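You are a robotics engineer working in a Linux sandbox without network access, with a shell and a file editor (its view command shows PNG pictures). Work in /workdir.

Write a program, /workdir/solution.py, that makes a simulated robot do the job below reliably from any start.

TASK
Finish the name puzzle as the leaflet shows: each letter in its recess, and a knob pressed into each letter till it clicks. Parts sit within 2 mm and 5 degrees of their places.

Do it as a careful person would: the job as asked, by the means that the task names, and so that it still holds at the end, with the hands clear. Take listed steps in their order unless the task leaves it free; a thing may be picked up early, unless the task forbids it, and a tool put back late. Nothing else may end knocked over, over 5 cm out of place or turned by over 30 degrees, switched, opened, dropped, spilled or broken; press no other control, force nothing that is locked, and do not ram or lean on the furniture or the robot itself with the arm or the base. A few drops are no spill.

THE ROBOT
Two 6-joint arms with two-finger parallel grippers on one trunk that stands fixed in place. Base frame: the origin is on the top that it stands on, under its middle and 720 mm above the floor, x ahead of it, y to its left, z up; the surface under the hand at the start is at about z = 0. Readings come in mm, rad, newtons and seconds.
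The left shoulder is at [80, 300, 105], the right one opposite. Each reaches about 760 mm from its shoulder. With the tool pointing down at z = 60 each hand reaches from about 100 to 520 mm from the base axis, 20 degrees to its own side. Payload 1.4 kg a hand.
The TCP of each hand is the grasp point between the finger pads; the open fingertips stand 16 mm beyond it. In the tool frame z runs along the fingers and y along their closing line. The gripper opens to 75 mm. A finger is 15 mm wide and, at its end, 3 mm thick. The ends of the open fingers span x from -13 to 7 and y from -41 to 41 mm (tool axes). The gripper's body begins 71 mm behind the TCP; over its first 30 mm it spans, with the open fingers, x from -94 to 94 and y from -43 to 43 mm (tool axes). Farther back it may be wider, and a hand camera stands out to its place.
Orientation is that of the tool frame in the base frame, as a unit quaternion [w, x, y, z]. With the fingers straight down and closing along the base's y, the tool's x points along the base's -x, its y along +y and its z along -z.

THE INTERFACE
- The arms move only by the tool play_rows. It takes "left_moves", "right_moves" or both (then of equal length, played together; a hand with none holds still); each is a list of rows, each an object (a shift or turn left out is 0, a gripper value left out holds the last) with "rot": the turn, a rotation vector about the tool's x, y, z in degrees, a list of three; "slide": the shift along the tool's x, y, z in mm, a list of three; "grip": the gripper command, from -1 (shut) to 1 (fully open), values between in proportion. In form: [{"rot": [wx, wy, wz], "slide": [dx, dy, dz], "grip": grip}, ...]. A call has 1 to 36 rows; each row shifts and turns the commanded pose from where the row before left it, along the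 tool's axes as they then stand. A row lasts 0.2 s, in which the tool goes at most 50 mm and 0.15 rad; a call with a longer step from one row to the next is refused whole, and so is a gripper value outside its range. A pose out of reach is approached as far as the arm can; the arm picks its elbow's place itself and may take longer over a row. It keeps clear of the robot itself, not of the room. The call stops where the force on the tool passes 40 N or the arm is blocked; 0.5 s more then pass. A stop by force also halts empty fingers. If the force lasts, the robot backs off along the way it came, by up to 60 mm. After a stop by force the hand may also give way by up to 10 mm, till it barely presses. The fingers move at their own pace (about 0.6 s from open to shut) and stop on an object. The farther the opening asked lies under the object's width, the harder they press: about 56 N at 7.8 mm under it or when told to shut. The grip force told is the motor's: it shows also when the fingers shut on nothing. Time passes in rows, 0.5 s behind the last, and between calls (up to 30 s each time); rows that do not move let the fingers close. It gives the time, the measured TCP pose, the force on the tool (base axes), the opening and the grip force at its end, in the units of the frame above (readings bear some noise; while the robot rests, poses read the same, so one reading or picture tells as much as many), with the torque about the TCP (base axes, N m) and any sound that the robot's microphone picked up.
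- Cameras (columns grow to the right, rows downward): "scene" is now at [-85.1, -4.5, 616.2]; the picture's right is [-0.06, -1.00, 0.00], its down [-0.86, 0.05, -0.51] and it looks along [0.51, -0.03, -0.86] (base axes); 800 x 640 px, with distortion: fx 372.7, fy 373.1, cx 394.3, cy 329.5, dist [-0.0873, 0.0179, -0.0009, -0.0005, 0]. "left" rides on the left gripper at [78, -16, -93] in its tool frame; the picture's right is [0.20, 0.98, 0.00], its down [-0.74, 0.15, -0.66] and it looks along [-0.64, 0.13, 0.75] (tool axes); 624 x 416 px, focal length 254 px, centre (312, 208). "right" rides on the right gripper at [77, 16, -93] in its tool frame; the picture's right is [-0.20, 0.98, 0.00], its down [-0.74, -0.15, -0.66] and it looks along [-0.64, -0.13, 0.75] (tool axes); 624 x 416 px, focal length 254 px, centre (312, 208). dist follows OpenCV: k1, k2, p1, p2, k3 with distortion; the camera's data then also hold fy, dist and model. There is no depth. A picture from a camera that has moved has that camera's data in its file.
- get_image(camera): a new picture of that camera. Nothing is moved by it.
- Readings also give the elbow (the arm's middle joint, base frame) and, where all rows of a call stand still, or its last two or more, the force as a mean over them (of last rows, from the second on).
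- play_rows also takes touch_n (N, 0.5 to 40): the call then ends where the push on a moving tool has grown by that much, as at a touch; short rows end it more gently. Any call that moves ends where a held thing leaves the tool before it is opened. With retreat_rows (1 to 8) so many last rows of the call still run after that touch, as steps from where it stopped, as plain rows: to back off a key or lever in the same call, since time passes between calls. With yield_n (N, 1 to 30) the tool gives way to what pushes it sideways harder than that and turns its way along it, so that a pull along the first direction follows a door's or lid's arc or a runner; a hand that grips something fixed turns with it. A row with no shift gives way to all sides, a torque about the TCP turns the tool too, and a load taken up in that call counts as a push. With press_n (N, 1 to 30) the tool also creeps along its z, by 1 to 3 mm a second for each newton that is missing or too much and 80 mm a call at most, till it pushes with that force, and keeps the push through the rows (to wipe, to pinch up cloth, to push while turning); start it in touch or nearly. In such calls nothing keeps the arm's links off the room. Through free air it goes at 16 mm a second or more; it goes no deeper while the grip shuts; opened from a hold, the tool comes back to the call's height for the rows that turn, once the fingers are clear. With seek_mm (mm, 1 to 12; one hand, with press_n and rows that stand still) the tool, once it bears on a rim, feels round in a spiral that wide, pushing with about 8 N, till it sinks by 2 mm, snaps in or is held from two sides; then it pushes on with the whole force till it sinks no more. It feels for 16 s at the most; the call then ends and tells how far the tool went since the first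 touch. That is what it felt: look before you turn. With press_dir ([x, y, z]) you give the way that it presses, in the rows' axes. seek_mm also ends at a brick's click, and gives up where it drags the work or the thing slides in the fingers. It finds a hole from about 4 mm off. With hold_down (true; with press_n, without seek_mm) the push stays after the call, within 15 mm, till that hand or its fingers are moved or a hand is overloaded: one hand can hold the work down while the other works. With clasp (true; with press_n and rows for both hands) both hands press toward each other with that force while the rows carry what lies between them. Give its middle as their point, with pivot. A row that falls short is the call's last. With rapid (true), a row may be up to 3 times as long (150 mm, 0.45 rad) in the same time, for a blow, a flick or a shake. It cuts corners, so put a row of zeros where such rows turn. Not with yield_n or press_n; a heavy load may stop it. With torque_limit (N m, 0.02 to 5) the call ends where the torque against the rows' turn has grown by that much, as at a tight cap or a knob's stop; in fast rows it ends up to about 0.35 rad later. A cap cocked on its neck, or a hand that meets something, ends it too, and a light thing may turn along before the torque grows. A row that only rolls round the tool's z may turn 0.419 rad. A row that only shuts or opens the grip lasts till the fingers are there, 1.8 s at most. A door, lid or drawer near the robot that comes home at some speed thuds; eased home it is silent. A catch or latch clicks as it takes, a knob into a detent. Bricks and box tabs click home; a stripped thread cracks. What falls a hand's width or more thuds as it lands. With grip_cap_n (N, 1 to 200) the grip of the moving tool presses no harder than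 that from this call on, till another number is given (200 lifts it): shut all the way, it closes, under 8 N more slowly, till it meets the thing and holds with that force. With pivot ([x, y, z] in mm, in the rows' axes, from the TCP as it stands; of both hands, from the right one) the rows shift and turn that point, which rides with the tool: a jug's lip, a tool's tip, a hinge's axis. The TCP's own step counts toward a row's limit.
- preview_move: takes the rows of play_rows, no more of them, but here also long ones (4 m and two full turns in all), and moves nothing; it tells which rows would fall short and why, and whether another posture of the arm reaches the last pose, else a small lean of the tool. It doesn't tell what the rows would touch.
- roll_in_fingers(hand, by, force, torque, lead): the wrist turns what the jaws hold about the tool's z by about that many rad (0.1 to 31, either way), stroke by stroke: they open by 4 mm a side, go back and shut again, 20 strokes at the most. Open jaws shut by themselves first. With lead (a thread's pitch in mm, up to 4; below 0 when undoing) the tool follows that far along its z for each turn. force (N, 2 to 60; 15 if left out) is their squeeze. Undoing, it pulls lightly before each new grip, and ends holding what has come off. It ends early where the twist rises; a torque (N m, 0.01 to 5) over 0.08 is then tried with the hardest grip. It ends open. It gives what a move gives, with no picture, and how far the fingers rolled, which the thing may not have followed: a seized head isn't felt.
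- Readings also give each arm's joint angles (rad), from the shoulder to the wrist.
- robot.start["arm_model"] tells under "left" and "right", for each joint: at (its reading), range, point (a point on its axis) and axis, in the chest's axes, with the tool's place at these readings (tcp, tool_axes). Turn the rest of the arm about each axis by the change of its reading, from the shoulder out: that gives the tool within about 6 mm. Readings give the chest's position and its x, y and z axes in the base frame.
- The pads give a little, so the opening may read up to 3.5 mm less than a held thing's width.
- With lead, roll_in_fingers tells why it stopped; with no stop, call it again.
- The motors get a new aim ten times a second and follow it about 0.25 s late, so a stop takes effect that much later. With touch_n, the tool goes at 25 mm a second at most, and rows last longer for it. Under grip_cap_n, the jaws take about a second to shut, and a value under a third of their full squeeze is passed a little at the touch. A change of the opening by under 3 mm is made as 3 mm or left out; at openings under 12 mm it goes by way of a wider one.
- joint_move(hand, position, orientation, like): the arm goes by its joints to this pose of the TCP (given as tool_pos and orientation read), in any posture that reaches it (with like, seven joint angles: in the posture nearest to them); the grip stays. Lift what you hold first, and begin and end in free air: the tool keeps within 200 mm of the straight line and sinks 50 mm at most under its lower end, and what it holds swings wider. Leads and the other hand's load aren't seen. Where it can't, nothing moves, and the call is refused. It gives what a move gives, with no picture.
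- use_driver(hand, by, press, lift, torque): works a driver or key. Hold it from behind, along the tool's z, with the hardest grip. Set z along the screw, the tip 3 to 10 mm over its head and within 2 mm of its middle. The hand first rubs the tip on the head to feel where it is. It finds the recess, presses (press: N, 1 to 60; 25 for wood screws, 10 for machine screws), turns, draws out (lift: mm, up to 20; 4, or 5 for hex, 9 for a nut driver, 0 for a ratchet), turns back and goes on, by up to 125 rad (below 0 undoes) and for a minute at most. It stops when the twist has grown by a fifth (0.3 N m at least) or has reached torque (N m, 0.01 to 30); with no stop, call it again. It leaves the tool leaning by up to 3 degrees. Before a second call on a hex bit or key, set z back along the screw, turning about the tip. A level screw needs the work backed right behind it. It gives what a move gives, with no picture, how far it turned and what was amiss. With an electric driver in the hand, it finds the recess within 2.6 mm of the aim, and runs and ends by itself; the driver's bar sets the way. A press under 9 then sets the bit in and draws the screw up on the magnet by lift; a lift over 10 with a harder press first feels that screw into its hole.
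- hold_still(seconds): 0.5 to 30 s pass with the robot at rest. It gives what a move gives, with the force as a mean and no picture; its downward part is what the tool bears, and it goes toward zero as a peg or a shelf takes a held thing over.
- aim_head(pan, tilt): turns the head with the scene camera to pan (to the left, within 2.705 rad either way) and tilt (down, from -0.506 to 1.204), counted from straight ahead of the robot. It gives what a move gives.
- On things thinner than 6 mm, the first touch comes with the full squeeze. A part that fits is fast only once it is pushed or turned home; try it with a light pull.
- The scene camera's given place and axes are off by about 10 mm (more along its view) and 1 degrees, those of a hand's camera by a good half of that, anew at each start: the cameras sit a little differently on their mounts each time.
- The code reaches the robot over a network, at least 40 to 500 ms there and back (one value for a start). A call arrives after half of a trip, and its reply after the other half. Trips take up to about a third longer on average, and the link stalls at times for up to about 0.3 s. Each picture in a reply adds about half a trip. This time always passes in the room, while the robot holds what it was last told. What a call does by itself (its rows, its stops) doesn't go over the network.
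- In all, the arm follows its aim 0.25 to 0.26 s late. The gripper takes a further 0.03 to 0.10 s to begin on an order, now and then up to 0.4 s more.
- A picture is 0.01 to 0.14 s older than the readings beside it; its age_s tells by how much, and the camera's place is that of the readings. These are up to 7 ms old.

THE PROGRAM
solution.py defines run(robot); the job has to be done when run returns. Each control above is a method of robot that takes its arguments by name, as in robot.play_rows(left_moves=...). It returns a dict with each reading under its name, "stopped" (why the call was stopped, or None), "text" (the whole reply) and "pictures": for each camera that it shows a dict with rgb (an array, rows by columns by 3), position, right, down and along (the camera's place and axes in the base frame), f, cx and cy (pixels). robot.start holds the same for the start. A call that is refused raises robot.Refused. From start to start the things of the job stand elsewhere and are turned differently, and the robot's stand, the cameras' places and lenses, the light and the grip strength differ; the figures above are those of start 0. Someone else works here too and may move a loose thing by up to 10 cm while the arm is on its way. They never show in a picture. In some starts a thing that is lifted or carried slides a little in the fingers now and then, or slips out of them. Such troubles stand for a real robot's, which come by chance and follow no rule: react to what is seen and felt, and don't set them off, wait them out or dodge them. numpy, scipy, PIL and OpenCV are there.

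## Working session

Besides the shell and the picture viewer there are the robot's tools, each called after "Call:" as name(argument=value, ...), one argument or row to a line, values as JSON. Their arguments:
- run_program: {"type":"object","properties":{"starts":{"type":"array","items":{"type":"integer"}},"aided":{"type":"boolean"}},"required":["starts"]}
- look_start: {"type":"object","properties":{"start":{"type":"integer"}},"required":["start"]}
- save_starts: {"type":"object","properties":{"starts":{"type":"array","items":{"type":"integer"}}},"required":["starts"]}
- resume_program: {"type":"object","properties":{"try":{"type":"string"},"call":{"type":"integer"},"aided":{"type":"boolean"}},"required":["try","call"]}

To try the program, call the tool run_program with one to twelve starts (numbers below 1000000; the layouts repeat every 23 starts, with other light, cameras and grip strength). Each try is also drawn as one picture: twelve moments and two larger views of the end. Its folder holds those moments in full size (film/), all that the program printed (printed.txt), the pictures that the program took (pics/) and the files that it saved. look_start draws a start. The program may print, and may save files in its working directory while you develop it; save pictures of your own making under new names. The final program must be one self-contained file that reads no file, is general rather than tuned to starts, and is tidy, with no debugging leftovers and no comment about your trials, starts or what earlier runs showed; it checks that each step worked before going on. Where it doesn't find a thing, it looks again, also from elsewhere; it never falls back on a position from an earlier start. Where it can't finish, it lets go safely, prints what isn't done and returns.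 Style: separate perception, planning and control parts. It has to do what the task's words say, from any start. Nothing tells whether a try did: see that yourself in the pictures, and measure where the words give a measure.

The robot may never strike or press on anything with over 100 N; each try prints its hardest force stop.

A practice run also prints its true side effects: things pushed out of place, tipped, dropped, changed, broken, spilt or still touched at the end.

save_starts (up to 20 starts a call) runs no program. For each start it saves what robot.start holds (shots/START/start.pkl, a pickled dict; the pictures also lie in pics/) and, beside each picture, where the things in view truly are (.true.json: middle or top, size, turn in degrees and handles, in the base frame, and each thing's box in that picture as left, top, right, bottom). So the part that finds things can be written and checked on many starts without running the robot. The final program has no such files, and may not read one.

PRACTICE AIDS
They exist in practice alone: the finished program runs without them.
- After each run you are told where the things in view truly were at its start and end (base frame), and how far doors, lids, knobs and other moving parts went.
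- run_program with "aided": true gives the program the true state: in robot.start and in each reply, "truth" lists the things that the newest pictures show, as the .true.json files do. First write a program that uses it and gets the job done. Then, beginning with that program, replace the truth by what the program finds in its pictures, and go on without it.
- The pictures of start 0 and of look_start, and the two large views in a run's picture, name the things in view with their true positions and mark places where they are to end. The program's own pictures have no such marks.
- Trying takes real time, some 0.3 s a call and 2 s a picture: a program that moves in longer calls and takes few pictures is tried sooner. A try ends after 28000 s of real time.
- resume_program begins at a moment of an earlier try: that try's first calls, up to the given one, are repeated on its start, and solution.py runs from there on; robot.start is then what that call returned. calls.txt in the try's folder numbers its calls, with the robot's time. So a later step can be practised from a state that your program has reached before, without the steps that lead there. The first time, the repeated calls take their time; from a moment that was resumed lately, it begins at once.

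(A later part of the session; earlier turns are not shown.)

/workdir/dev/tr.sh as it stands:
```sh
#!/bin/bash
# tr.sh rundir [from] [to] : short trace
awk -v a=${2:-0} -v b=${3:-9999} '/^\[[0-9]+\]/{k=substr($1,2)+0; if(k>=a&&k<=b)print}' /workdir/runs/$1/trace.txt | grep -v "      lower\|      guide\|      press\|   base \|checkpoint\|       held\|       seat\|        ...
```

```bash
cd /workdir; dev/tr.sh 029_start80 | head -40; echo; dev/tr.sh 030_start75 | head -120
```

```text
[0] ===== do_knob L 1999.80
[1] knob 0.93 [211.48 15.08 19.5 ] [0. 0. 1.] 0
[1] push left [196.59 22.3 21. ] [214.78 11.8 21. ] [ 0. 0. -1.]
[1] ===== do_knob L 2058.00
[2] knob 0.85 [230.14 0.05 11.65] [ 0.81 -0.57 -0.12] 0
[2] move right True 3.22 7.00 67.00 [15.79 -0. ] [-1.01 -0. 10.33]
[3] hover [-0.02 -0.29 0.6 0.15 0.28 0. ]
[3] touch 0.77 5.00
[3] grip 11.90 13.00
[3] expected [-0.4 0. 10.37] 67.03
[4] held knob [ 0.8 -0.07 11.09] 69.98 0.22 11.50
[4] pivot [181. -22. -11.] 29.00
[5] held knob [ 0.48 -0.01 11.61] 69.72 -0.17 11.50
[5] sighted L 0.89 91 [-0.09 0.92 -0.19]
[6] held knob [-0.66 0.07 11.89] 3.46 -1.48 11.50
[7] held knob [-0.87 0.06 12.02] 4.30 -1.74 11.50
[7] letter [-1.05 -0.52 -0.69 -0.1 -0.04 0.02] 0.94 75
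[7] aim [ 2.25 -0.35 20.31] depth 0.00
[8] held knob [-0.99 0.1 12.26] 5.13 -1.57 11.50
[8] letter [-0.45 0.46 -0.52 -0.03 -0.03 -0.22] 0.95 71
[8] aim [-1.95 0.7 12.1 ] depth 0.00
[8] in -4.46 0 0
[8] HEARD snap
[9] recess H 1.00 122 [-0.74 -0.18 -0.34 -0.64 -0.99 -0.32] 0.37 misfit 1.75
[9] recess A 0.83 64 [-0.08 -0.09 -0.47 0.28 0.26 0.17] -0.29 misfit 0.65
[9] recess Z 0.00 0 [ 0. -0. 0. -0. 0. 0.] 0.00 misfit 0.00
[9] recess E 0.00 0 [ 0. 0. 0. -0. -0. -0.] 0.00 misfit 0.00
[9] recess L 0.00 0 [ 0. 0. 0. -0. 0. 0.] 0.00 misfit 0.00
[10] recess Z 0.96 86 [-0.88 -0.15 -0.97 0.48 0.61 -0.02] -0.50 misfit 1.07
[10] recess E 1.00 32 [-0.28 -0.29 -1.18 -0.07 -0.44 0.16] -0.98 misfit 1.24
[10] recess L 0.00 0 [ 0. -0. 0. -0. -0. 0.] 0.00 misfit 0.00
[11] recess E 0.98 122 [ 0.51 -0.7 -0.21 -0.75 -0.29 0.16] 0.25 misfit 1.37
[11] recess L 0.96 64 [-0.87 -0.9 -0.38 -1.05 0.37 -0.01] 0.26 misfit 1.80

[0] ===== do_knob L 1796.20
[2] stands [0.07 0. 0. 0. 0. ]
[3] stands [0.3 0.3 0.29 0. 0. ]
[4] stands [0.2 0. 0.28 0. 0. ]
[5] stands [0.17 0. 0. 0. 0. ]
[6] stands [0. 0.46 0.28 0. 0. ]
[6] knob 0.57 [118.05 350.45 5.65] [-0.17 0.98 -0.12] 0
[6] searched 7 ['H', 'A', 'Z', 'E', 'L'] [(0.57, array([118., 350., 6.]))]
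[6] SETBACK a knob is no longer where it was
[6] ===== do_knob L 1851.30
[7] knob 0.67 [119.59 344.15 13.5 ] [0. 0. 1.] 0
[7] push left [120.75 327.48 17.43] [120.75 414.48 17.43] [-0.26 -0.51 -0.82]
[7] ===== do_knob L 1906.90
[9] stands [0. 0.2 0.09 0. 0. ]
[10] stands [0. 0. 0.11 0. 0. ]
[10] knob 0.47 [118.69 350.39 5.65] [-0.18 0.98 -0.12] 0
[12] stands [0.25 0.15 0.33 0. 0. ]
[12] knob 0.50 [118.74 351.56 5.65] [-0.23 0.96 -0.12] 1
[13] stands [0. 0.25 0.17 0. 0. ]
[16] knob 0.49 [118.27 349.15 5.65] [-0.14 0.98 -0.12] 1
[20] stands [0. 0. 0. 0. 0.19]
[21] searched 0 ['H', 'A', 'Z', 'E', 'L'] [(0.5, array([119., 352., 6.]))]
[21] SETBACK a knob is no longer where it was
[21] ===== do_knob L 2018.20
[22] knob 0.57 [117.93 350.35 5.65] [-0.14 0.98 -0.12] 0
[22] push left [119.48 326.8 4.43] [119.48 413.8 4.43] [-0.26 -0.51 -0.82]
[22] ===== do_knob L 2084.10
[24] knob 0.44 [102.03 382.7 5.65] [-0.37 0.92 -0.12] 0
[26] stands [0.33 0.34 0.42 0. 0. ]
[26] knob 0.43 [101.72 382.75 5.65] [-0.44 0.89 -0.12] 1
[27] stands [0. 0. 0.1 0. 0. ]
[32] stands [0. 0. 0. 0.33 0. ]
[34] stands [0. 0.53 0.49 0. 0. ]
[34] knob 0.53 [287.52 518.13 22.58] [-0. 0. -1.] 0
[34] searched 0 ['H', 'A', 'Z', 'E', 'L'] [(0.44, array([102., 383., 6.])), (0.53, array([288., 518., 23.]))]
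[34] SETBACK a knob is no longer where it was
[34] ===== do_knob L 2217.30
[35] stands [0.4 0.41 0.47 0. 0. ]
[36] stands [0.17 0.16 0. 0. 0. ]
[37] stands [0.39 0.28 0.01 0. 0. ]
[38] stands [0. 0.33 0.26 0. 0. ]
[43] stands [0. 0. 0. 0. 0.35]
[44] stands [0. 0. 0. 0.28 0.29]
[46] stands [0.34 0.4 0.14 0. 0. ]
[46] searched 0 ['H', 'A', 'Z', 'E', 'L'] [(0.44, array([102., 383., 6.]))]
[46] SETBACK a knob is no longer where it was
[46] ===== do_knob L 2334.10
[49] stands [0. 0.33 0.37 0. 0. ]
[50] stands [0. 0. 0.25 0. 0. ]
[50] knob 0.43 [102.38 383.56 5.65] [-0.38 0.92 -0.12] 0
[51] stands [0.48 0.17 0.21 0. 0. ]
[52] knob 0.41 [100.78 383.26 5.65] [-0.38 0.92 -0.12] 1
[53] stands [0. 0. 0. 0. 0.14]
[56] stands [0. 0. 0. 0. 0.37]
[57] stands [0. 0. 0. 0. 0.34]
[58] searched 0 ['H', 'A', 'Z', 'E', 'L'] [(0.43, array([102., 384., 6.]))]
[58] SETBACK a knob is no longer where it was
[58] ===== do_knob L 2468.90
[62] stands [0.22 0.29 0.17 0. 0. ]
[63] stands [0.29 0.39 0.23 0. 0. ]
[65] stands [0. 0. 0.14 0. 0. ]
[67] stands [0. 0. 0. 0.33 0. ]
[71] searched 0 ['H', 'A', 'Z', 'E', 'L'] []
[71] SETBACK a knob is no longer where it was
[71] ===== do_knob L 2583.80
[74] stands [0. 0. 0. 0. 0.39]
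[77] knob 0.41 [272.16 134.38 23.65] [ 0.29 0.95 -0.12] 0
[79] stands [ 0. 0. 0. 0. -0.]
[80] knob 0.45 [314.97 156.96 23.65] [-0.1 -0.99 -0.12] 0
[82] stands [0. 0. 0.11 0. 0. ]
[86] stands [0. 0. 0.27 0. 0. ]
[86] searched 0 ['H', 'A', 'Z', 'E', 'L'] [(0.41, array([272., 134., 24.])), (0.45, array([315., 157., 24.]))]
[90] stands [0. 0. 0.18 0. 0. ]
[95] stands [0. 0. 0. 0.21 0. ]
[97] stands [0. 0.35 0. 0. 0. ]
[97] knob 0.40 [105.41 369.33 5.65] [-0.17 -0.98 -0.12] 0
[98] searched 0 ['H', 'A', 'Z', 'E', 'L'] [(0.41, array([272., 134., 24.])), (0.4, array([105., 369., 6.]))]
[98] SETBACK a knob is no longer where it was
[98] ===== do_knob L 2865.30
[101] stands [0.04 0. 0. 0. 0. ]
[105] stands [0. 0.08 0.14 0. 0. ]
[105] knob 0.45 [240.98 296.22 12.07] [-0.15 -0.98 -0.09] 0
[106] stands [0.37 0. 0.18 0. 0. ]
[107] stands [0. 0.46 0.5 0. 0. ]
[107] knob 0.50 [330.9 531.42 22.56] [ 0. 0. -1.] 0
[107] searched 4 ['H', 'A', 'Z', 'E', 'L'] [(0.4, array([105., 369., 6.])), (0.45, array([241., 296., 12.])), (0.5, array([331., 531., 23.]))]
[107] SETBACK a knob is no longer where it was
[107] ===== do_knob L 2954.60
[108] stands [0.31 0.13 0.19 0. 0. ]
[109] stands [0.25 0.2 0. 0. 0. ]
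[110] stands [0.16 0.26 0.17 0. 0. ]
[111] stands [0.33 0.35 0. 0. 0. ]
[112] knob 0.40 [337.44 263.28 14.01] [ 0.38 -0.92 -0.1 ] 0
[114] stands [0.09 0. 0. 0. 0. ]
[118] stands [0. 0. 0. 0. 0.31]
[119] stands [0. 0. 0. 0. 0.35]
[120] searched 0 ['H', 'A', 'Z', 'E', 'L'] [(0.4, array([105., 369., 6.])), (0.45, array([241., 296., 12.])), (0.4, array([337., 263., 14.]))]
[120] SETBACK a knob is no longer where it was
[120] ===== do_knob L 3065.50
[124] knob 0.47 [312.68 153.38 23.65] [-0.17 -0.98 -0.12] 0
[128] knob 0.40 [264.42 -32. 23.57] [1. 0.05 0. ] 0
[129] knob 0.42 [298.64 178.29 23.65] [-0.02 0.99 -0.12] 0
[130] stands [0. 0.39 0.19 0. 0. ]
[131] stands [0.46 0. 0. 0. 0. ]
[132] stands [0. 0.15 0.17 0. 0. ]
[133] stands [0.13 0. 0. 0. 0. ]
[133] searched 0 ['H', 'A', 'Z', 'E', 'L'] [(0.4, array([105., 369., 6.])), (0.45, array([241., 296., 12.])), (0.47, array([313., 153., 24.])), (0.4, 
[133] SETBACK a knob is no longer where it was
[133] ===== do_knob L 3221.50
[134] SETBACK the knob can neither be taken nor pushed
[134] ===== do_knob L 3239.80
[139] stands [0.12 0. 0.32 0. 0. ]
[140] knob 0.45 [101.76 383.65 5.65] [-0.38 0.92 -0.12] 1
[141] stands [0.25 0. 0. 0. 0. ]
[142] stands [0.46 0.46 0.2 0. 0. ]
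[144] stands [0. 0. 0. 0.36 0.3 ]
[147] searched 0 ['H', 'A', 'Z', 'E', 'L'] [(0.45, array([241., 296., 12.])), (0.4, array([264., -32., 24.])), (0.45, array([102., 384., 6.]))]
[147] SETBACK a knob is no longer where it was
[148] recess H 0.92 96 [-0.16 -1.31 -0.3 -0.91 -0.23 0.24] 0.22 misfit 2.11
[148] recess A 0.82 42 [-0.67 -1.07 0.57 0.21 1.39 0.72] 1.07 misfit 1.63
```

```bash
cd /workdir; ls dev dev/src; wc -l dev/src/*; cat dev/build.sh
```

```text
dev:
a1.py
a2.out
a2.py
b1.py
b2.py
basefits.pkl
basefits2.pkl
bound.pkl
build.sh
c1.py
c10.py
c11.py
c12.py
c13.py
c14.py
c2.py
c3.py
c4.py
c5.py
c6.py
c7.py
c8.py
c9.py
cal.pkl
calrows.npy
colours.pkl
d1.py
dump.py
e1.py
e10.py
e11.py
e12.py
e13.py
e2.py
e20.py
e3.py
e4.py
e5.py
e6.py
e7.py
e8.py
e9.py
ed.py
f1.py
g1.py
g2.py
g3.py
h1.py
h2.py
h3.py
heldopt0.pkl
heldopt1.pkl
heldviews.pkl
ins.pkl
ins0.pkl
ins1.pkl
k0.py
k1.py
k2.py
k3.py
k4.py
k5.py
k6.py
k7.py
k8.py
kin.py
lay.py
letterposes.pkl
lib.py
lowers.pkl
lst.py
m1.png
m2.png
m3.png
mont.py
n1.py
n10.py
n11.py
n12.py
n13.py
n14.py
n15.py
n16.py
n17.py
n18.py
n19.py
n1b.py
n2.py
n20.py
n21.py
n22.py
n23.py
n24.py
n24b.py
n25.py
n26.py
n27.py
n28.py
n29.py
n3.py
n30.py
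n31.py
n32.py
n33.py
n34.py
n35.py
n3b.py
n4.py
n5.py
n6.py
n7.py
n8.py
n9.py
o0.txt
o1.txt
ov.py
p1.py
p2.py
p3.py
q1.py
r1.py
r2.py
r3.py
s1.py
s2.py
s3.py
s4.py
shelves.pkl
sight.pkl
src
src_bak1
src_bak2
src_bak3
src_bak4
src_bak5
src_bak6
src_bak7
src_bak8
src_bak9
t1.py
tr.sh
ts0.pkl
ts1.pkl
u1.py
u2.py
u3.py
u4.py
u5.py
u6.py
u7.py
u8.py
up0.pkl
up1.pkl
v1.py
v10.py
v11.py
v2.py
v3.py
v4.py
v5.py
v6.py
v7.py
v8.py
v9.py
vis0.py
w1.py
w10.py
w11.py
w12.py
w13.py
w2.py
w3.py
w4.py
w5.py
w6.py
w7.py
w8.py
w9.py
x1.py
x2.py
x3.py
xlib.py

dev/src:
10_geometry.py
20_models.py
30_perception.py
40_parts.py
45_knobs.py
50_planning.py
55_moves.py
70_control.py
80_job.py
95_dev.py
   138 dev/src/10_geometry.py
   364 dev/src/20_models.py
   404 dev/src/30_perception.py
   138 dev/src/40_parts.py
   204 dev/src/45_knobs.py
   216 dev/src/50_planning.py
   310 dev/src/55_moves.py
   298 dev/src/70_control.py
   567 dev/src/80_job.py
    25 dev/src/95_dev.py
  2664 total
#!/bin/bash
# build.sh [extra file]   -> solution.py with dev hooks ;  build.sh final -> without
cd /workdir
if [ "$1" = final ]; then cat dev/src/[1-8]*.py | grep -v '#DEV$' > solution.py
else cat dev/src/*.py > dev/lib.py; cat dev/lib.py $1 > solution.py; fi
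python -m py_compile solution.py && wc -l solution.py
```

```bash
cd /workdir; cat dev/src/80_job.py
```

```text
# ======================================================================================
# The job: looking about
# ======================================================================================


class Scout:
    """Moves the cameras about, and keeps what is known of the work place up to date."""

    def __init__(self, body):
        self.body = body
        self.knobs_on_base = False  # whether a knob may have come to lie on the base
        self.eyes = []  # where the cameras have looked from

    @property
    def workplace(self):
        return self.body.workplace

    def get_bearings(self):
        """Find the base, calibrate both arms on it, and look for the parts."""
        for arm in self.body.arms:
            arm.travel([arm.joints, parking_joints(arm.hand)])
        overview, rough = self.find_base()
        self.body.workplace = Workplace(rough)
        calibration = Calibration([arm.chain for arm in self.body.arms], rough)
        for arm in self.body.nearest_arms(place(rough)):
            self.calibrate(arm, calibration)
        overview.move_to(scene_correction(overview, self.workplace.base, rough) @ overview.pose)
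        self.note_letters(overview, place(rough), 540)
        for arm in self.body.arms:
            view = self.try_look(arm, side_view(arm, self.body.obstacles()))
            self.workplace.clutter += find_clutter(view, self.workplace) if view else []
        trace("clutter", [(outline.min(0), outline.max(0)) for outline in self.workplace.clutter])  #DEV
        self.search(place(self.body.arms[-1].tool), 60)

    def find_base(self):
        """A wide view with the base near its middle, and the base's rough pose."""
        aims = [0.1, -0.3, 0.5, 0.3, -0.1]
        for _ in range(len(aims)):
            pan = aims.pop(0)
            overview = self.body.overview(pan)
            base = find_base_roughly(overview)
            if base is not None:
                aims.insert(0, np.arctan2(base[1, 3], base[0, 3] + 100))
                if abs(aims[0] - pan) < 0.2:
                    return overview, base
        raise Setback("the puzzle's base is not to be seen")

    def calibrate(self, arm, calibration):
        """Look at the base from several postures, to learn the camera's mount and the joints' errors."""
        shots, sightings = [], []
        for _ in range(3):
            for joints in calibration_views(arm, self.body.obstacles(), 7):
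                try:
                    self.body.go(arm, joints, margin=28)
                    shots.append((arm.picture(), arm.readings, arm.trend, arm.tool))
                except Setback as setback:
                    print(f"A view is left out: {setback}.")
            mount = find_mount([shot[0] for shot in shots], arm.stated_mount, arm.opening) if shots else None
            sightings = [] if mount is None else [self.sight_base(arm, mount, *shot) for shot in shots]
            sightings = [sighting for sighting in sightings if sighting]
            if len(sightings) >= 5:
                break
        require(len(sightings) >= 2, f"the {arm.hand} arm could not be calibrated")
        arm.camera_on_tool = mount
        arm.lens.hide_hand(mount, FULL_OPENING, 6)
        for sighting in sightings:
            calibration.add(arm.chain, *sighting)
        calibration.solve()
        self.workplace.base = calibration.base
        trace("calibrated", arm.hand, len(sightings), place(self.workplace.base), heading(self.workplace.base) / DEG, np.std(calibration.residuals(calibration.scaled)[75:]))  #DEV

    def sight_base(self, arm, mount, picture, readings, trend, tool):
        """What a picture of the base tells the calibration; or None."""
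        view = View(picture, tool @ mount)
        view.hide_hand(mount, arm.opening)
        fit = find_base(view, self.workplace.base)
        trace("   base", fit.support, fit.count, D(invert(self.workplace.base) @ fit.pose))  #DEV
        if fit.support < 0.7 or fit.count < 50:
            return None
        tool_on_base = invert(fit.pose) @ tool
        return readings, trend, tool_on_base, trust_moved(fit.information, tool_on_base)

    def note_letters(self, view, near, radius):
        for letter in self.workplace.letters.values():
            fit = None if letter.seated else find_letter(view, letter.name, self.workplace, near, radius)
            if fit and (fit.support * fit.count > letter.clarity or fit.support > 0.8 and length(place(fit.pose) - letter.middle) > 25):
                letter.pose, letter.clarity = fit.pose, fit.support * fit.count
                trace("   letter", letter.name, place(fit.pose), heading(fit.pose) / DEG, fit.pose[2, :2] / DEG, fit.support, fit.count)  #DEV

    def note_knobs(self, view, near, radius):
        for knob in find_knobs(view, self.workplace, near, radius, self.knobs_on_base):
            known = [other for other in self.workplace.knobs if length(other.middle - knob.middle) < 18]
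            if all(knob.clarity > other.clarity for other in known):
                self.workplace.knobs = [other for other in self.workplace.knobs if other not in known] + [knob]
            trace("   knob", knob.clarity, knob.middle, knob.pose[:3, 2], len(known)); LOG[-1].setdefault("knobs", []).append(knob.pose)  #DEV

    def look(self, arm):
        view = arm.look()
        view.hide_knobs(self.workplace)
        self.eyes.append(view.eye)
        return view

    def look_from(self, arm, joints):
        self.body.go(arm, joints, margin=20)
        arm.grip(FULL_OPENING)
        return self.look(arm)

    def try_look(self, arm, joints):
        try:
            return self.look_from(arm, joints)
        except Setback as setback:
            print(f"A view is left out: {setback}.")
            return None

    def search(self, near, margin):
        """Look over the board and a margin round it, from a place on, till all the parts are known."""
        if self.workplace.is_all_known():
            return
        views = survey_views(self.body.arms, survey_cells(self.workplace, margin), self.body.obstacles())
        arm = None
        while views and not self.workplace.is_all_known():
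            nearest = np.argmin([length(middle - near) + 250 * (other is not arm) for other, _, middle in views])
            arm, joints, near = views.pop(nearest)
            if view := self.try_look(arm, joints):
                self.note_letters(view, at_height(view.eye, 0), 270)
                self.note_knobs(view, at_height(view.eye, 0), 270)
        trace("searched", len(views), [letter.name for letter in self.workplace.letters.values() if letter.pose is not None], [(round(float(k.clarity), 2), k.middle.round()) for k in self.workplace.knobs])  #DEV

    def look_at(self, part):
        viewpoint = close_view(self.body.nearest_arms(part.middle), part, self.body.obstacles(), self.eyes[-2:])
        if viewpoint is None:
            self.workplace.forget(part)
            raise Setback(f"no camera gets near the {part.name}")
        return self.look_from(*viewpoint)

    def inspect_letter(self, letter):
        """Find out from near by where a letter is now, and whether that is its recess."""
        if letter.pose is None:
            self.search(place(self.workplace.base), 140)
            require(letter.pose is not None, f"the {letter.name} is not to be found")
        before = replace(letter)
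        at_recess = length(before.middle - place(seat_pose(self.workplace.base, letter.name))) < 15
        for attempt in range(2):
            view = self.look_at(before if letter.pose is None else letter)
            if at_recess and self.confirm_seat(view, letter):
                return
            self.workplace.forget(letter)
            self.note_letters(view, before.middle, 150)
            self.note_knobs(view, before.middle, 90)
            if letter.pose is not None and (attempt or not at_recess and length(letter.middle - before.middle) < 40):
                return
        self.search(before.middle, 60)
        raise Setback(f"the {letter.name} is no longer where it was")

    def confirm_seat(self, view, letter):
        letter.seated = seat_misfit(view, letter.name, self.workplace) < 3.0
        if letter.seated:
            letter.pose = seat_pose(self.workplace.base, letter.name)
        return letter.seated

    def inspect_knob(self, knob):
        """The knob as it is now seen from near by."""
        for _ in range(2):
            view = self.look_at(knob)
            self.workplace.forget(knob)
            self.note_knobs(view, knob.middle, 150)
            found = [other for other in self.workplace.knobs if length(other.middle - knob.middle) < 30]
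            if found:
                return min(found, key=lambda other: length(other.middle - knob.middle))
            if self.workplace.is_all_known():
                break
        self.search(knob.middle, 60)
        raise Setback("a knob is no longer where it was")

    def review(self):
        """Look over the seated letters once more; those that aren't seen in place count as loose again."""
        doubtful = [letter for letter in self.workplace.letters.values() if letter.seated]
        while doubtful:
            view = self.look_at(doubtful[0])
            self.confirm_seat(view, doubtful[0])
            doubtful = [letter for letter in doubtful[1:] if seat_misfit(view, letter.name, self.workplace) > 2]


# ======================================================================================
# The job: handling the parts
# ======================================================================================


class Job:
    """Works through the leaflet's steps; each is checked, and begun anew after a setback."""
    TRIES = 14
    AIMS = ((0, 0), (0, 0), (0, 0), (1.3, 0), (-1.3, 0), (0, 1.1), (0, -1.1), (2.5, 0), (-2.5, 0))  # along and across the line of sight

    def __init__(self, robot):
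        self.body = Body(robot)
        self.scout = Scout(self.body)
        self.tries = Counter()
        self.setbacks = self.relays = 0  # how many of each there have been in a row

    @property
    def workplace(self):
        return self.body.workplace

    def run(self):
        try:
            self.scout.get_bearings()
            checkpoint(self)  #DEV
            self.work()
            self.scout.review()
            self.work()
        except TROUBLES as trouble:
            print(f"The work can't go on: {trouble}.")
            trace("TROUBLE", traceback.format_exc())  #DEV
        finally:
            self.stand_back()

    def work(self):
        while steps := self.open_steps():
            self.try_step(*steps[0])
            checkpoint(self)  #DEV

    def open_steps(self):
        """The steps that can still be tried, in the leaflet's order."""
        letters = self.workplace.letters.values()
        steps = [(self.do_letter, letter) for letter in letters if not letter.seated]
        steps += [(self.press_knob if letter.has_knob else self.do_knob, letter)
                  for letter in letters if letter.seated and not letter.clicked]
        return [step for step in steps if self.tries[step[0].__name__, step[1].name] < self.TRIES]

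    def try_step(self, step, letter):
        self.tries[step.__name__, letter.name] += 1
        trace("=====", step.__name__, letter.name, max(arm.reply["time_s"] for arm in self.body.arms))  #DEV
        try:
            step(letter)
            self.setbacks = 0
            for arm in self.body.arms:
                arm.chain.berth = 0.0
        except TROUBLES as trouble:
            print(f"Setback at the {letter.name}: {trouble}.")
            trace("SETBACK", trouble if isinstance(trouble, Setback) else traceback.format_exc())  #DEV
            self.setbacks += 1
            self.free_hands()

    def free_hands(self):
        """After a setback: lay down what a hand still holds, and get the fingers clear."""
        for arm in self.body.arms:
            try:
                if arm.part is not None:
                    arm.grip(0, FIRM_GRIP)
                if arm.part is not None and arm.opening > 6:
                    arm.rise(np.clip(75 - arm.tool[2, 3], 0, LOW_HOVER))
                    self.lay_down(arm, plan_laying(arm, self.body.obstacles()))
            except Setback as setback:
                print(f"Setback while laying a part down: {setback}.")
            try:
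                if arm.part is not None:
                    self.note_fall(arm)
                    arm.let_go(5)
                if arm.tool[2, 3] < 65:
                    arm.rise(LOW_HOVER)
            except Setback as setback:
                print(f"Setback while freeing the {arm.hand} hand: {setback}.")

    def note_fall(self, arm):
        """A part that has left the fingers is taken to lie under them, till it is seen again."""
        part = arm.part
        part.pose, part.clarity = arm.tool @ arm.held, min(part.clarity, 0.6)
        part.pose = raised(part.pose, self.workplace.floor(part.middle) + HEAD_RADIUS - part.middle[2])
        self.scout.knobs_on_base |= part.name == "knob" and self.workplace.floor(part.middle, 25) > BOARD_TOP

    def stand_back(self):
        """Take the hands clear, and tell what is not done."""
        if self.workplace is None:
            print("Not done: the whole puzzle.")
            return
        self.free_hands()
        for arm in self.body.arms:
            try:
                self.body.park(arm)
            except Setback as setback:
                print(f"The {arm.hand} arm stays where it is: {setback}.")
        letters = self.workplace.letters.values()
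        undone = [f"the {letter.name} is not in its recess" for letter in letters if not letter.seated]
        undone += [f"no knob has clicked into the {letter.name}" for letter in letters if not letter.clicked]
        print(f"Not done: {'; '.join(undone)}." if undone else "The puzzle is finished.")

    # ---- what is done with letters and knobs alike

    def choose(self, moves):
        """The best move; after setbacks, chance has a say, so that other ways get tried."""
        return min(moves, key=lambda move: move.cost + RANDOM.uniform(0, 1.5 * self.setbacks))

    def shut_on(self, arm, part, width):
        """Shut the fingers on a part that lies between them."""
        arm.grip(0, FIRM_GRIP)
        trace("   grip", arm.opening, width)  #DEV
        if not -5 < arm.opening - width < 4:
            arm.let_go(6)
            raise Setback(f"the fingers did not get hold of the {part.name}")
        arm.part, arm.held = part, invert(arm.tool) @ part.pose

    def check_hold(self, arm):
        """See how a part sits in the fingers now; the view is given back for further use."""
        require(arm.opening > 6, f"the {arm.part.name} has slipped out")
        if isinstance(arm.part, Knob):
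            view = arm.look(margin=1)
            held = find_held_knob(view, arm.tool, arm.held)
        else:
            view = arm.look()
            held = find_held_letter(view, arm.part.name, arm.tool, arm.held)
        require(held is not None, f"the {arm.part.name} is not seen well in the fingers")
        arm.held, arm.part.pose = held, arm.tool @ held
        if arm.part.name == "knob": trace("   held knob", place(held), swing_of(held) / DEG, held[1, 2] / DEG, arm.opening); LOG[-1]["knobs"] = [arm.part.pose]  #DEV
        else: LOG[-1]["letter"] = (arm.part.name, arm.part.pose)  #DEV
        view.hide_part(arm.part)
        view.hide_knobs(self.workplace)
        return view

    def aim(self, arm, goal, find_mouth, rim):
        """The tool pose that has the held part's foot in the mouth of a hole, as a new view shows both.

        A view tells badly how far off the foot is.  The tool's pose at a touch on the hole's rim tells that.
        """
        view = self.check_hold(arm)
        mouth, foot = find_mouth(view), carry(arm.held, arm.part.foot)
        if isinstance(arm.part, Letter):
            goal = mouth @ invert(arm.held)
            require(self.body.obstacles().room_of_arm(arm.chain, arm.chain.joints_for(goal), arm.opening) > 3,
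                    f"the {arm.part.name} has slid too far in the fingers")
        else:
            require((goal @ arm.held)[2, 2] < -np.cos(9 * DEG), "the knob has swung in the fingers")
        seen = carry(arm.tool, foot)
        if rim is not None:
            seen = view.on_plane(view.pixels(seen), mouth[2, 3] + seen[2] - carry(rim, foot)[2])
        trace("   aim", seen - place(mouth), "depth", seen[2] - carry(arm.tool, foot)[2])  #DEV
        return shift(place(mouth) - carry(goal @ invert(arm.tool), seen)) @ goal

    def work_in(self, arm, goal, find_mouth, depth, lookout, offset=None):
        """Lower the held part from over a hole to some depth in it, with a last look from a small height.

        With an offset, the part first feels for the rim there and, if it may have dropped in, opposite.
        Where it stays on the rim, it is lifted and aimed anew.
        """
        goal, rim, left = self.aim(arm, goal, find_mouth, None), None, 0.0
        offsets = [] if offset is None else [offset, -offset]
        for along, across in self.AIMS:
            foot = carry(arm.held, arm.part.foot)
            arm.slide(raised(goal, left + lookout + 4))
            if rim is None and offsets:
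                left = arm.lower(raised(goal @ shift(offsets.pop(0)), -depth - 4), foot, 1.2, 2.5, depth + 4) - depth - 4
                if left < -3.2 and offsets:
                    trace("   no rim", left)  #DEV
                    left = 0.0
                    continue
            else:
                arm.lower(raised(goal, left + lookout), foot, 1.0, 2.0)
                goal = self.aim(arm, goal, find_mouth, rim)
                left = arm.lower(shift(carry(turn(Z, heading(goal)), [along, across, -depth])) @ goal, foot, 0.5, 2.0, depth) - depth
                if left < -2.7:
                    trace("   in", left, along, across)  #DEV
                    return
            trace("   left", left)  #DEV
            require(left < 6, f"something lies in the way of the {arm.part.name}")
            if rim is None or left > 0:
                rim = arm.tool
            else:
                left = 0.0
        raise Setback(f"the {arm.part.name} does not go in")

    def lay_down(self, arm, tool):
        """Lay a held part on the board, and let it go there."""
        require(tool is not None, f"there is no free spot for the {arm.part.name}")
        self.body.hover(arm, tool, HOVER)
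        arm.slide(raised(tool, 12))
        left = arm.lower(raised(tool, -4), place(arm.held), 2.5, 3.0, 4)
        trace("   laid", left - 4, place(tool))  #DEV
        require(left < 10, f"something lies where the {arm.part.name} was to go")
        arm.part.pose = arm.tool @ arm.held
        arm.let_go(4)
        arm.rise(HOVER)

    def push_aside(self, part, pick_cost):
        """Push a part with the shut fingers to where it can be taken."""
        while not (plan := plan_push(part, self.body.arms, self.body.obstacles(part), pick_cost)):
            require(self.body.draw_closer(), f"the {part.name} can neither be taken nor pushed")
        arm, start, end = plan
        trace("   push", arm.hand, carry(start, FINGER_END * Z), carry(end, FINGER_END * Z), start[:3, 2])  #DEV
        arm.grip(0, FIRM_GRIP)
        self.body.hover(arm, start, LOW_HOVER)
        require(arm.lower(start, FINGER_END * Z, 2.0, 3.0) < 4, "something is in the way of the fingers")
        way = place(end) - place(start)
        arm.guide([*between(start, end, np.linspace(0, 1, int(length(way) / 4) + 2)), end], FINGER_END * Z)
        part.pose = shift(way - 7 * unit(way)) @ part.pose
        arm.slide(shift(-3 * unit(way)) @ arm.tool)
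        arm.rise(LOW_HOVER)

    # ---- letters

    def do_letter(self, letter):
        self.scout.inspect_letter(letter)
        if letter.seated:
            return
        moves = plan_letter(letter, self.body.arms, self.body.obstacles(letter))
        if not moves:
            self.push_aside(letter, letter_pick_cost)
            return
        move = self.choose(moves)
        trace("   move", move.arm.hand, move.final, move.cost, move.grasp.width, move.grasp.gap, np.arcsin(move.grasp.tool[2, 0]) / DEG)  #DEV
        self.take_letter(move.arm, letter, move.grasp)
        if move.final:
            self.seat_letter(move.arm, letter, move.goal)
        else:
            self.lay_down(move.arm, move.goal @ invert(move.arm.held))

    def take_letter(self, arm, letter, grasp):
        arm.grip(grasp.width + 2 * grasp.gap)
        self.body.hover(arm, letter.pose @ grasp.tool, HOVER)
        fit = fit_letter(arm.look(), letter.name, letter.pose, (8, 5, 3, 2, 2), trust((4, 4, 1.5), (0.02, 0.02, 0.05)))
        trace("   hover", D(invert(letter.pose) @ fit.pose), fit.support, fit.count); LOG[-1]["letter"] = (letter.name, fit.pose)  #DEV
        require(fit.support > 0.5 and fit.count >= 25, f"the {letter.name} is not seen under the hand")
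        letter.pose = fit.pose
        goal = letter.pose @ grasp.tool
        arm.slide(raised(goal, 13))
        require(arm.lower(goal, FINGER_END * Z, 1.2, 3.0) < 3.5, "something is in the way of the fingers")
        offset = place(invert(arm.tool) @ goal) * [1, 0, 1]
        self.shut_on(arm, letter, grasp.width)
        arm.held = shift(offset) @ invert(grasp.tool)
        arm.rise(HOVER)
        self.check_hold(arm)

    def seat_letter(self, arm, letter, seat):
        flip = invert(seat_pose(self.workplace.base, letter.name)) @ seat

        def find_mouth(view):
            return raised(find_seat(view, letter.name, self.workplace, True) @ flip, RECESS_DEPTH)
        self.body.hover(arm, seat @ invert(arm.held), HOVER + 10)
        self.work_in(arm, None, find_mouth, RECESS_DEPTH, 3.0, offset=np.array([1.5, 3.5, 0]))
        letter.pose = seat
        arm.let_go(3)
        arm.rise(HOVER)
        require(self.scout.confirm_seat(self.scout.look(arm), letter), f"the {letter.name} is not seen lying in its recess")

    # ---- knobs

    def do_knob(self, letter):
        if not self.workplace.knobs:
            self.scout.knobs_on_base |= self.setbacks > 1
            self.scout.search(letter.middle, 140)
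            require(self.workplace.knobs, "no further knob is to be found")
        endings = insertion_costs(letter.mouth, self.body.arms, self.body.obstacles())
        knob = self.scout.inspect_knob(min(self.workplace.knobs, key=lambda knob: self.trouble_with(knob, endings)))
        moves = plan_knob(knob, endings, self.body.obstacles(knob), 8, 6 + 3 * self.relays)
        if not moves or (self.setbacks % 3 == 2 and min(move.cost for move in moves) > 6):
            self.push_aside(knob, knob_pick_cost)
            return
        move = self.choose(moves)
        trace("   move", move.arm.hand, move.final, move.cost, move.grasp.gap, swing_of(invert(move.grasp.tool)) / DEG, (knob.pose @ move.grasp.tool)[2, :2] / DEG, place(invert(move.grasp.tool)))  #DEV
        self.take_knob(move.arm, knob, move.grasp)
        self.relays = 0 if move.final else self.relays + 1
        if move.final:
            self.swing_knob(move.arm)
            self.insert_knob(move.arm, letter)
        else:
            self.lay_down(move.arm, plan_laying(move.arm, self.body.obstacles(), endings))

    def trouble_with(self, knob, endings):
        """How awkward a knob is for a hole; those behind the base go first, while no knobs stand in the way."""
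        moves = plan_knob(knob, endings, self.body.obstacles(knob), 2, 6 + 3 * self.relays)
        u, v, _ = carry(invert(self.workplace.base), knob.middle)
        return (min([move.cost for move in moves], default=16) + 60 * max(0.55 - knob.clarity, 0)
                - 12 * (abs(u) < 200 and v > 0) + RANDOM.uniform(0, 2 * self.setbacks))

    def take_knob(self, arm, knob, grasp):
        opening = grasp.width + 2 * grasp.gap
        arm.grip(opening)
        self.body.hover(arm, knob.pose @ grasp.tool, LOW_HOVER + 2.5)
        view = arm.look(margin=1)
        seen = find_knob_again(view, knob.pose)
        trace("   hover", seen is not None and D(invert(knob.pose) @ seen)); LOG[-1]["knobs"] = [knob.pose if seen is None else seen]  #DEV
        require(seen is not None, "the knob is not seen under the hand")
        knob.pose = seen
        tips = carry(knob.pose @ grasp.tool, fingertips(opening))
        beyond = 5.0 * ((tips[:, 2] - self.workplace.floor(tips, 1.5)).min() < 1.5)
        sight = view.eye - place(knob.pose)
        for again in (True, False):
            left = arm.lower(raised(knob.pose @ grasp.tool, -beyond), FINGER_END * Z, 1.2, 3.0, beyond + 8) - beyond
            trace("   touch", left, beyond)  #DEV
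            require(left < 5, "something is in the way of the fingers")
            correction = sight / sight[2] * left * bool(beyond)  # a touch of the floor tells how far off the knob is
            knob.pose = shift(correction) @ knob.pose
            if length(correction[:2]) < 1.5 or not again:
                break
            arm.rise(6)
        self.shut_on(arm, knob, grasp.width)
        arm.held = shift(place(arm.held) * [1, 0, 1]) @ turn(Y, swing_of(arm.held))
        trace("   expected", place(arm.held), swing_of(arm.held) / DEG)  #DEV
        arm.rise(LOW_HOVER + 2.5)
        self.check_hold(arm)

    def swing_knob(self, arm):
        """Swing the held knob into line with the fingers."""
        for _ in range(5):
            if is_in_line(arm.held):
                break
            _, face, lean = plan_pivot(arm, arm.held, self.body.obstacles())
            require(face is not None, "there is no place to swing the knob")
            trace("   pivot", place(invert(self.workplace.base) @ face), lean / DEG)  #DEV
            back, swing = -face[:3, 0], swing_of(arm.held)
            self.body.hover(arm, shift(5 * back) @ pivot_path(face, arm.held, lean, np.zeros(1))[0], 14)
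            face = shift(sighting_error(self.check_hold(arm), self.workplace, place(face))) @ face
            if abs(swing_of(arm.held) - swing) > 25 * DEG or is_in_line(arm.held):
                continue
            path = pivot_path(face, arm.held, lean, np.linspace(0, 1, int(abs(swing_of(arm.held) - GOOD_SWING) / (6 * DEG)) + 3))
            run_up = shift([5 * back + Z, 2 * back]) @ path[0]
            arm.grip(0, LIGHT_GRIP)
            arm.lower(run_up[0], carry(arm.held, KNOB_TIP * Z), 1.5, 4.0)
            arm.guide([*run_up, *path, path[-1], path[-1]], place(arm.held))
            arm.grip(0, FIRM_GRIP)
            arm.held = shift(place(arm.held)) @ turn(Y, GOOD_SWING)
            arm.slide(shift(5 * back) @ arm.tool)
            arm.rise(HOVER)
            self.check_hold(arm)
            require(arm.held[2, 3] < FINGER_END - (0.6 if is_in_line(arm.held) else 2.0), "the knob is sliding out of the fingers")
        require(is_in_line(arm.held), "the knob does not swing into line")

    def insert_knob(self, arm, letter):
        def find_mouth(view):
            fit = fit_letter(view, letter.name, letter.pose, (6, 4, 3, 2, 2), trust((2, 2, 0.7), (0.005, 0.005, 0.03)))
            trace("   letter", D(invert(letter.pose) @ fit.pose), fit.support, fit.count); LOG[-1]["letter"] = (letter.name, fit.pose)  #DEV
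            letter.seated = fit.support > 0.4 and fit.count >= 20
            require(letter.seated, f"the {letter.name} is not seen under the knob")
            return replace(letter, pose=fit.pose).mouth
        cost, goal = plan_insertion(arm, arm.held, letter.mouth, self.body.obstacles())
        require(np.isfinite(cost), "the knob can't be brought to its hole as it is held")
        self.body.hover(arm, goal, HOVER)
        snaps = arm.snaps
        self.work_in(arm, goal, find_mouth, PEG_LENGTH - 3, 12.0)
        if arm.snaps == snaps:
            gone = arm.press(carry(arm.held, Knob.foot), 9)
            require(gone < 9 or arm.snaps > snaps, "the knob gives way in the fingers")
        self.workplace.forget(arm.part)
        letter.has_knob, letter.clicked = True, arm.snaps > snaps
        arm.let_go(6)
        arm.rise(HOVER)

    def press_knob(self, letter):
        """Press home, with the shut fingers, a knob that was left in its hole without a click."""
        plans = [(*plan_insertion(arm, AT_FINGERTIPS, letter.mouth, self.body.obstacles(letter)), arm) for arm in self.body.arms]
        cost, goal, arm = min(plans, key=lambda plan: plan[0] + RANDOM.uniform(0, 2 * self.setbacks))
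        require(np.isfinite(cost), "the knob can't be reached")
        arm.grip(0, FIRM_GRIP)
        self.body.hover(arm, goal, LOW_HOVER)
        snaps = arm.snaps
        letter.has_knob = arm.lower(raised(goal, -6), FINGER_END * Z, 1.0, 2.5, 8) > 2
        self.scout.knobs_on_base |= not letter.has_knob
        require(letter.has_knob, "no knob stands in the hole")
        arm.press(FINGER_END * Z, 7)
        letter.clicked = arm.snaps > snaps
        arm.rise(HOVER)
        require(letter.clicked, "the knob does not click")


def run(robot):
    job = Job(Counted(robot))  #DEV
    try: return job.run()  #DEV
    finally: trace_save(base=job.workplace and job.workplace.base)  #DEV
    Job(robot).run()
```

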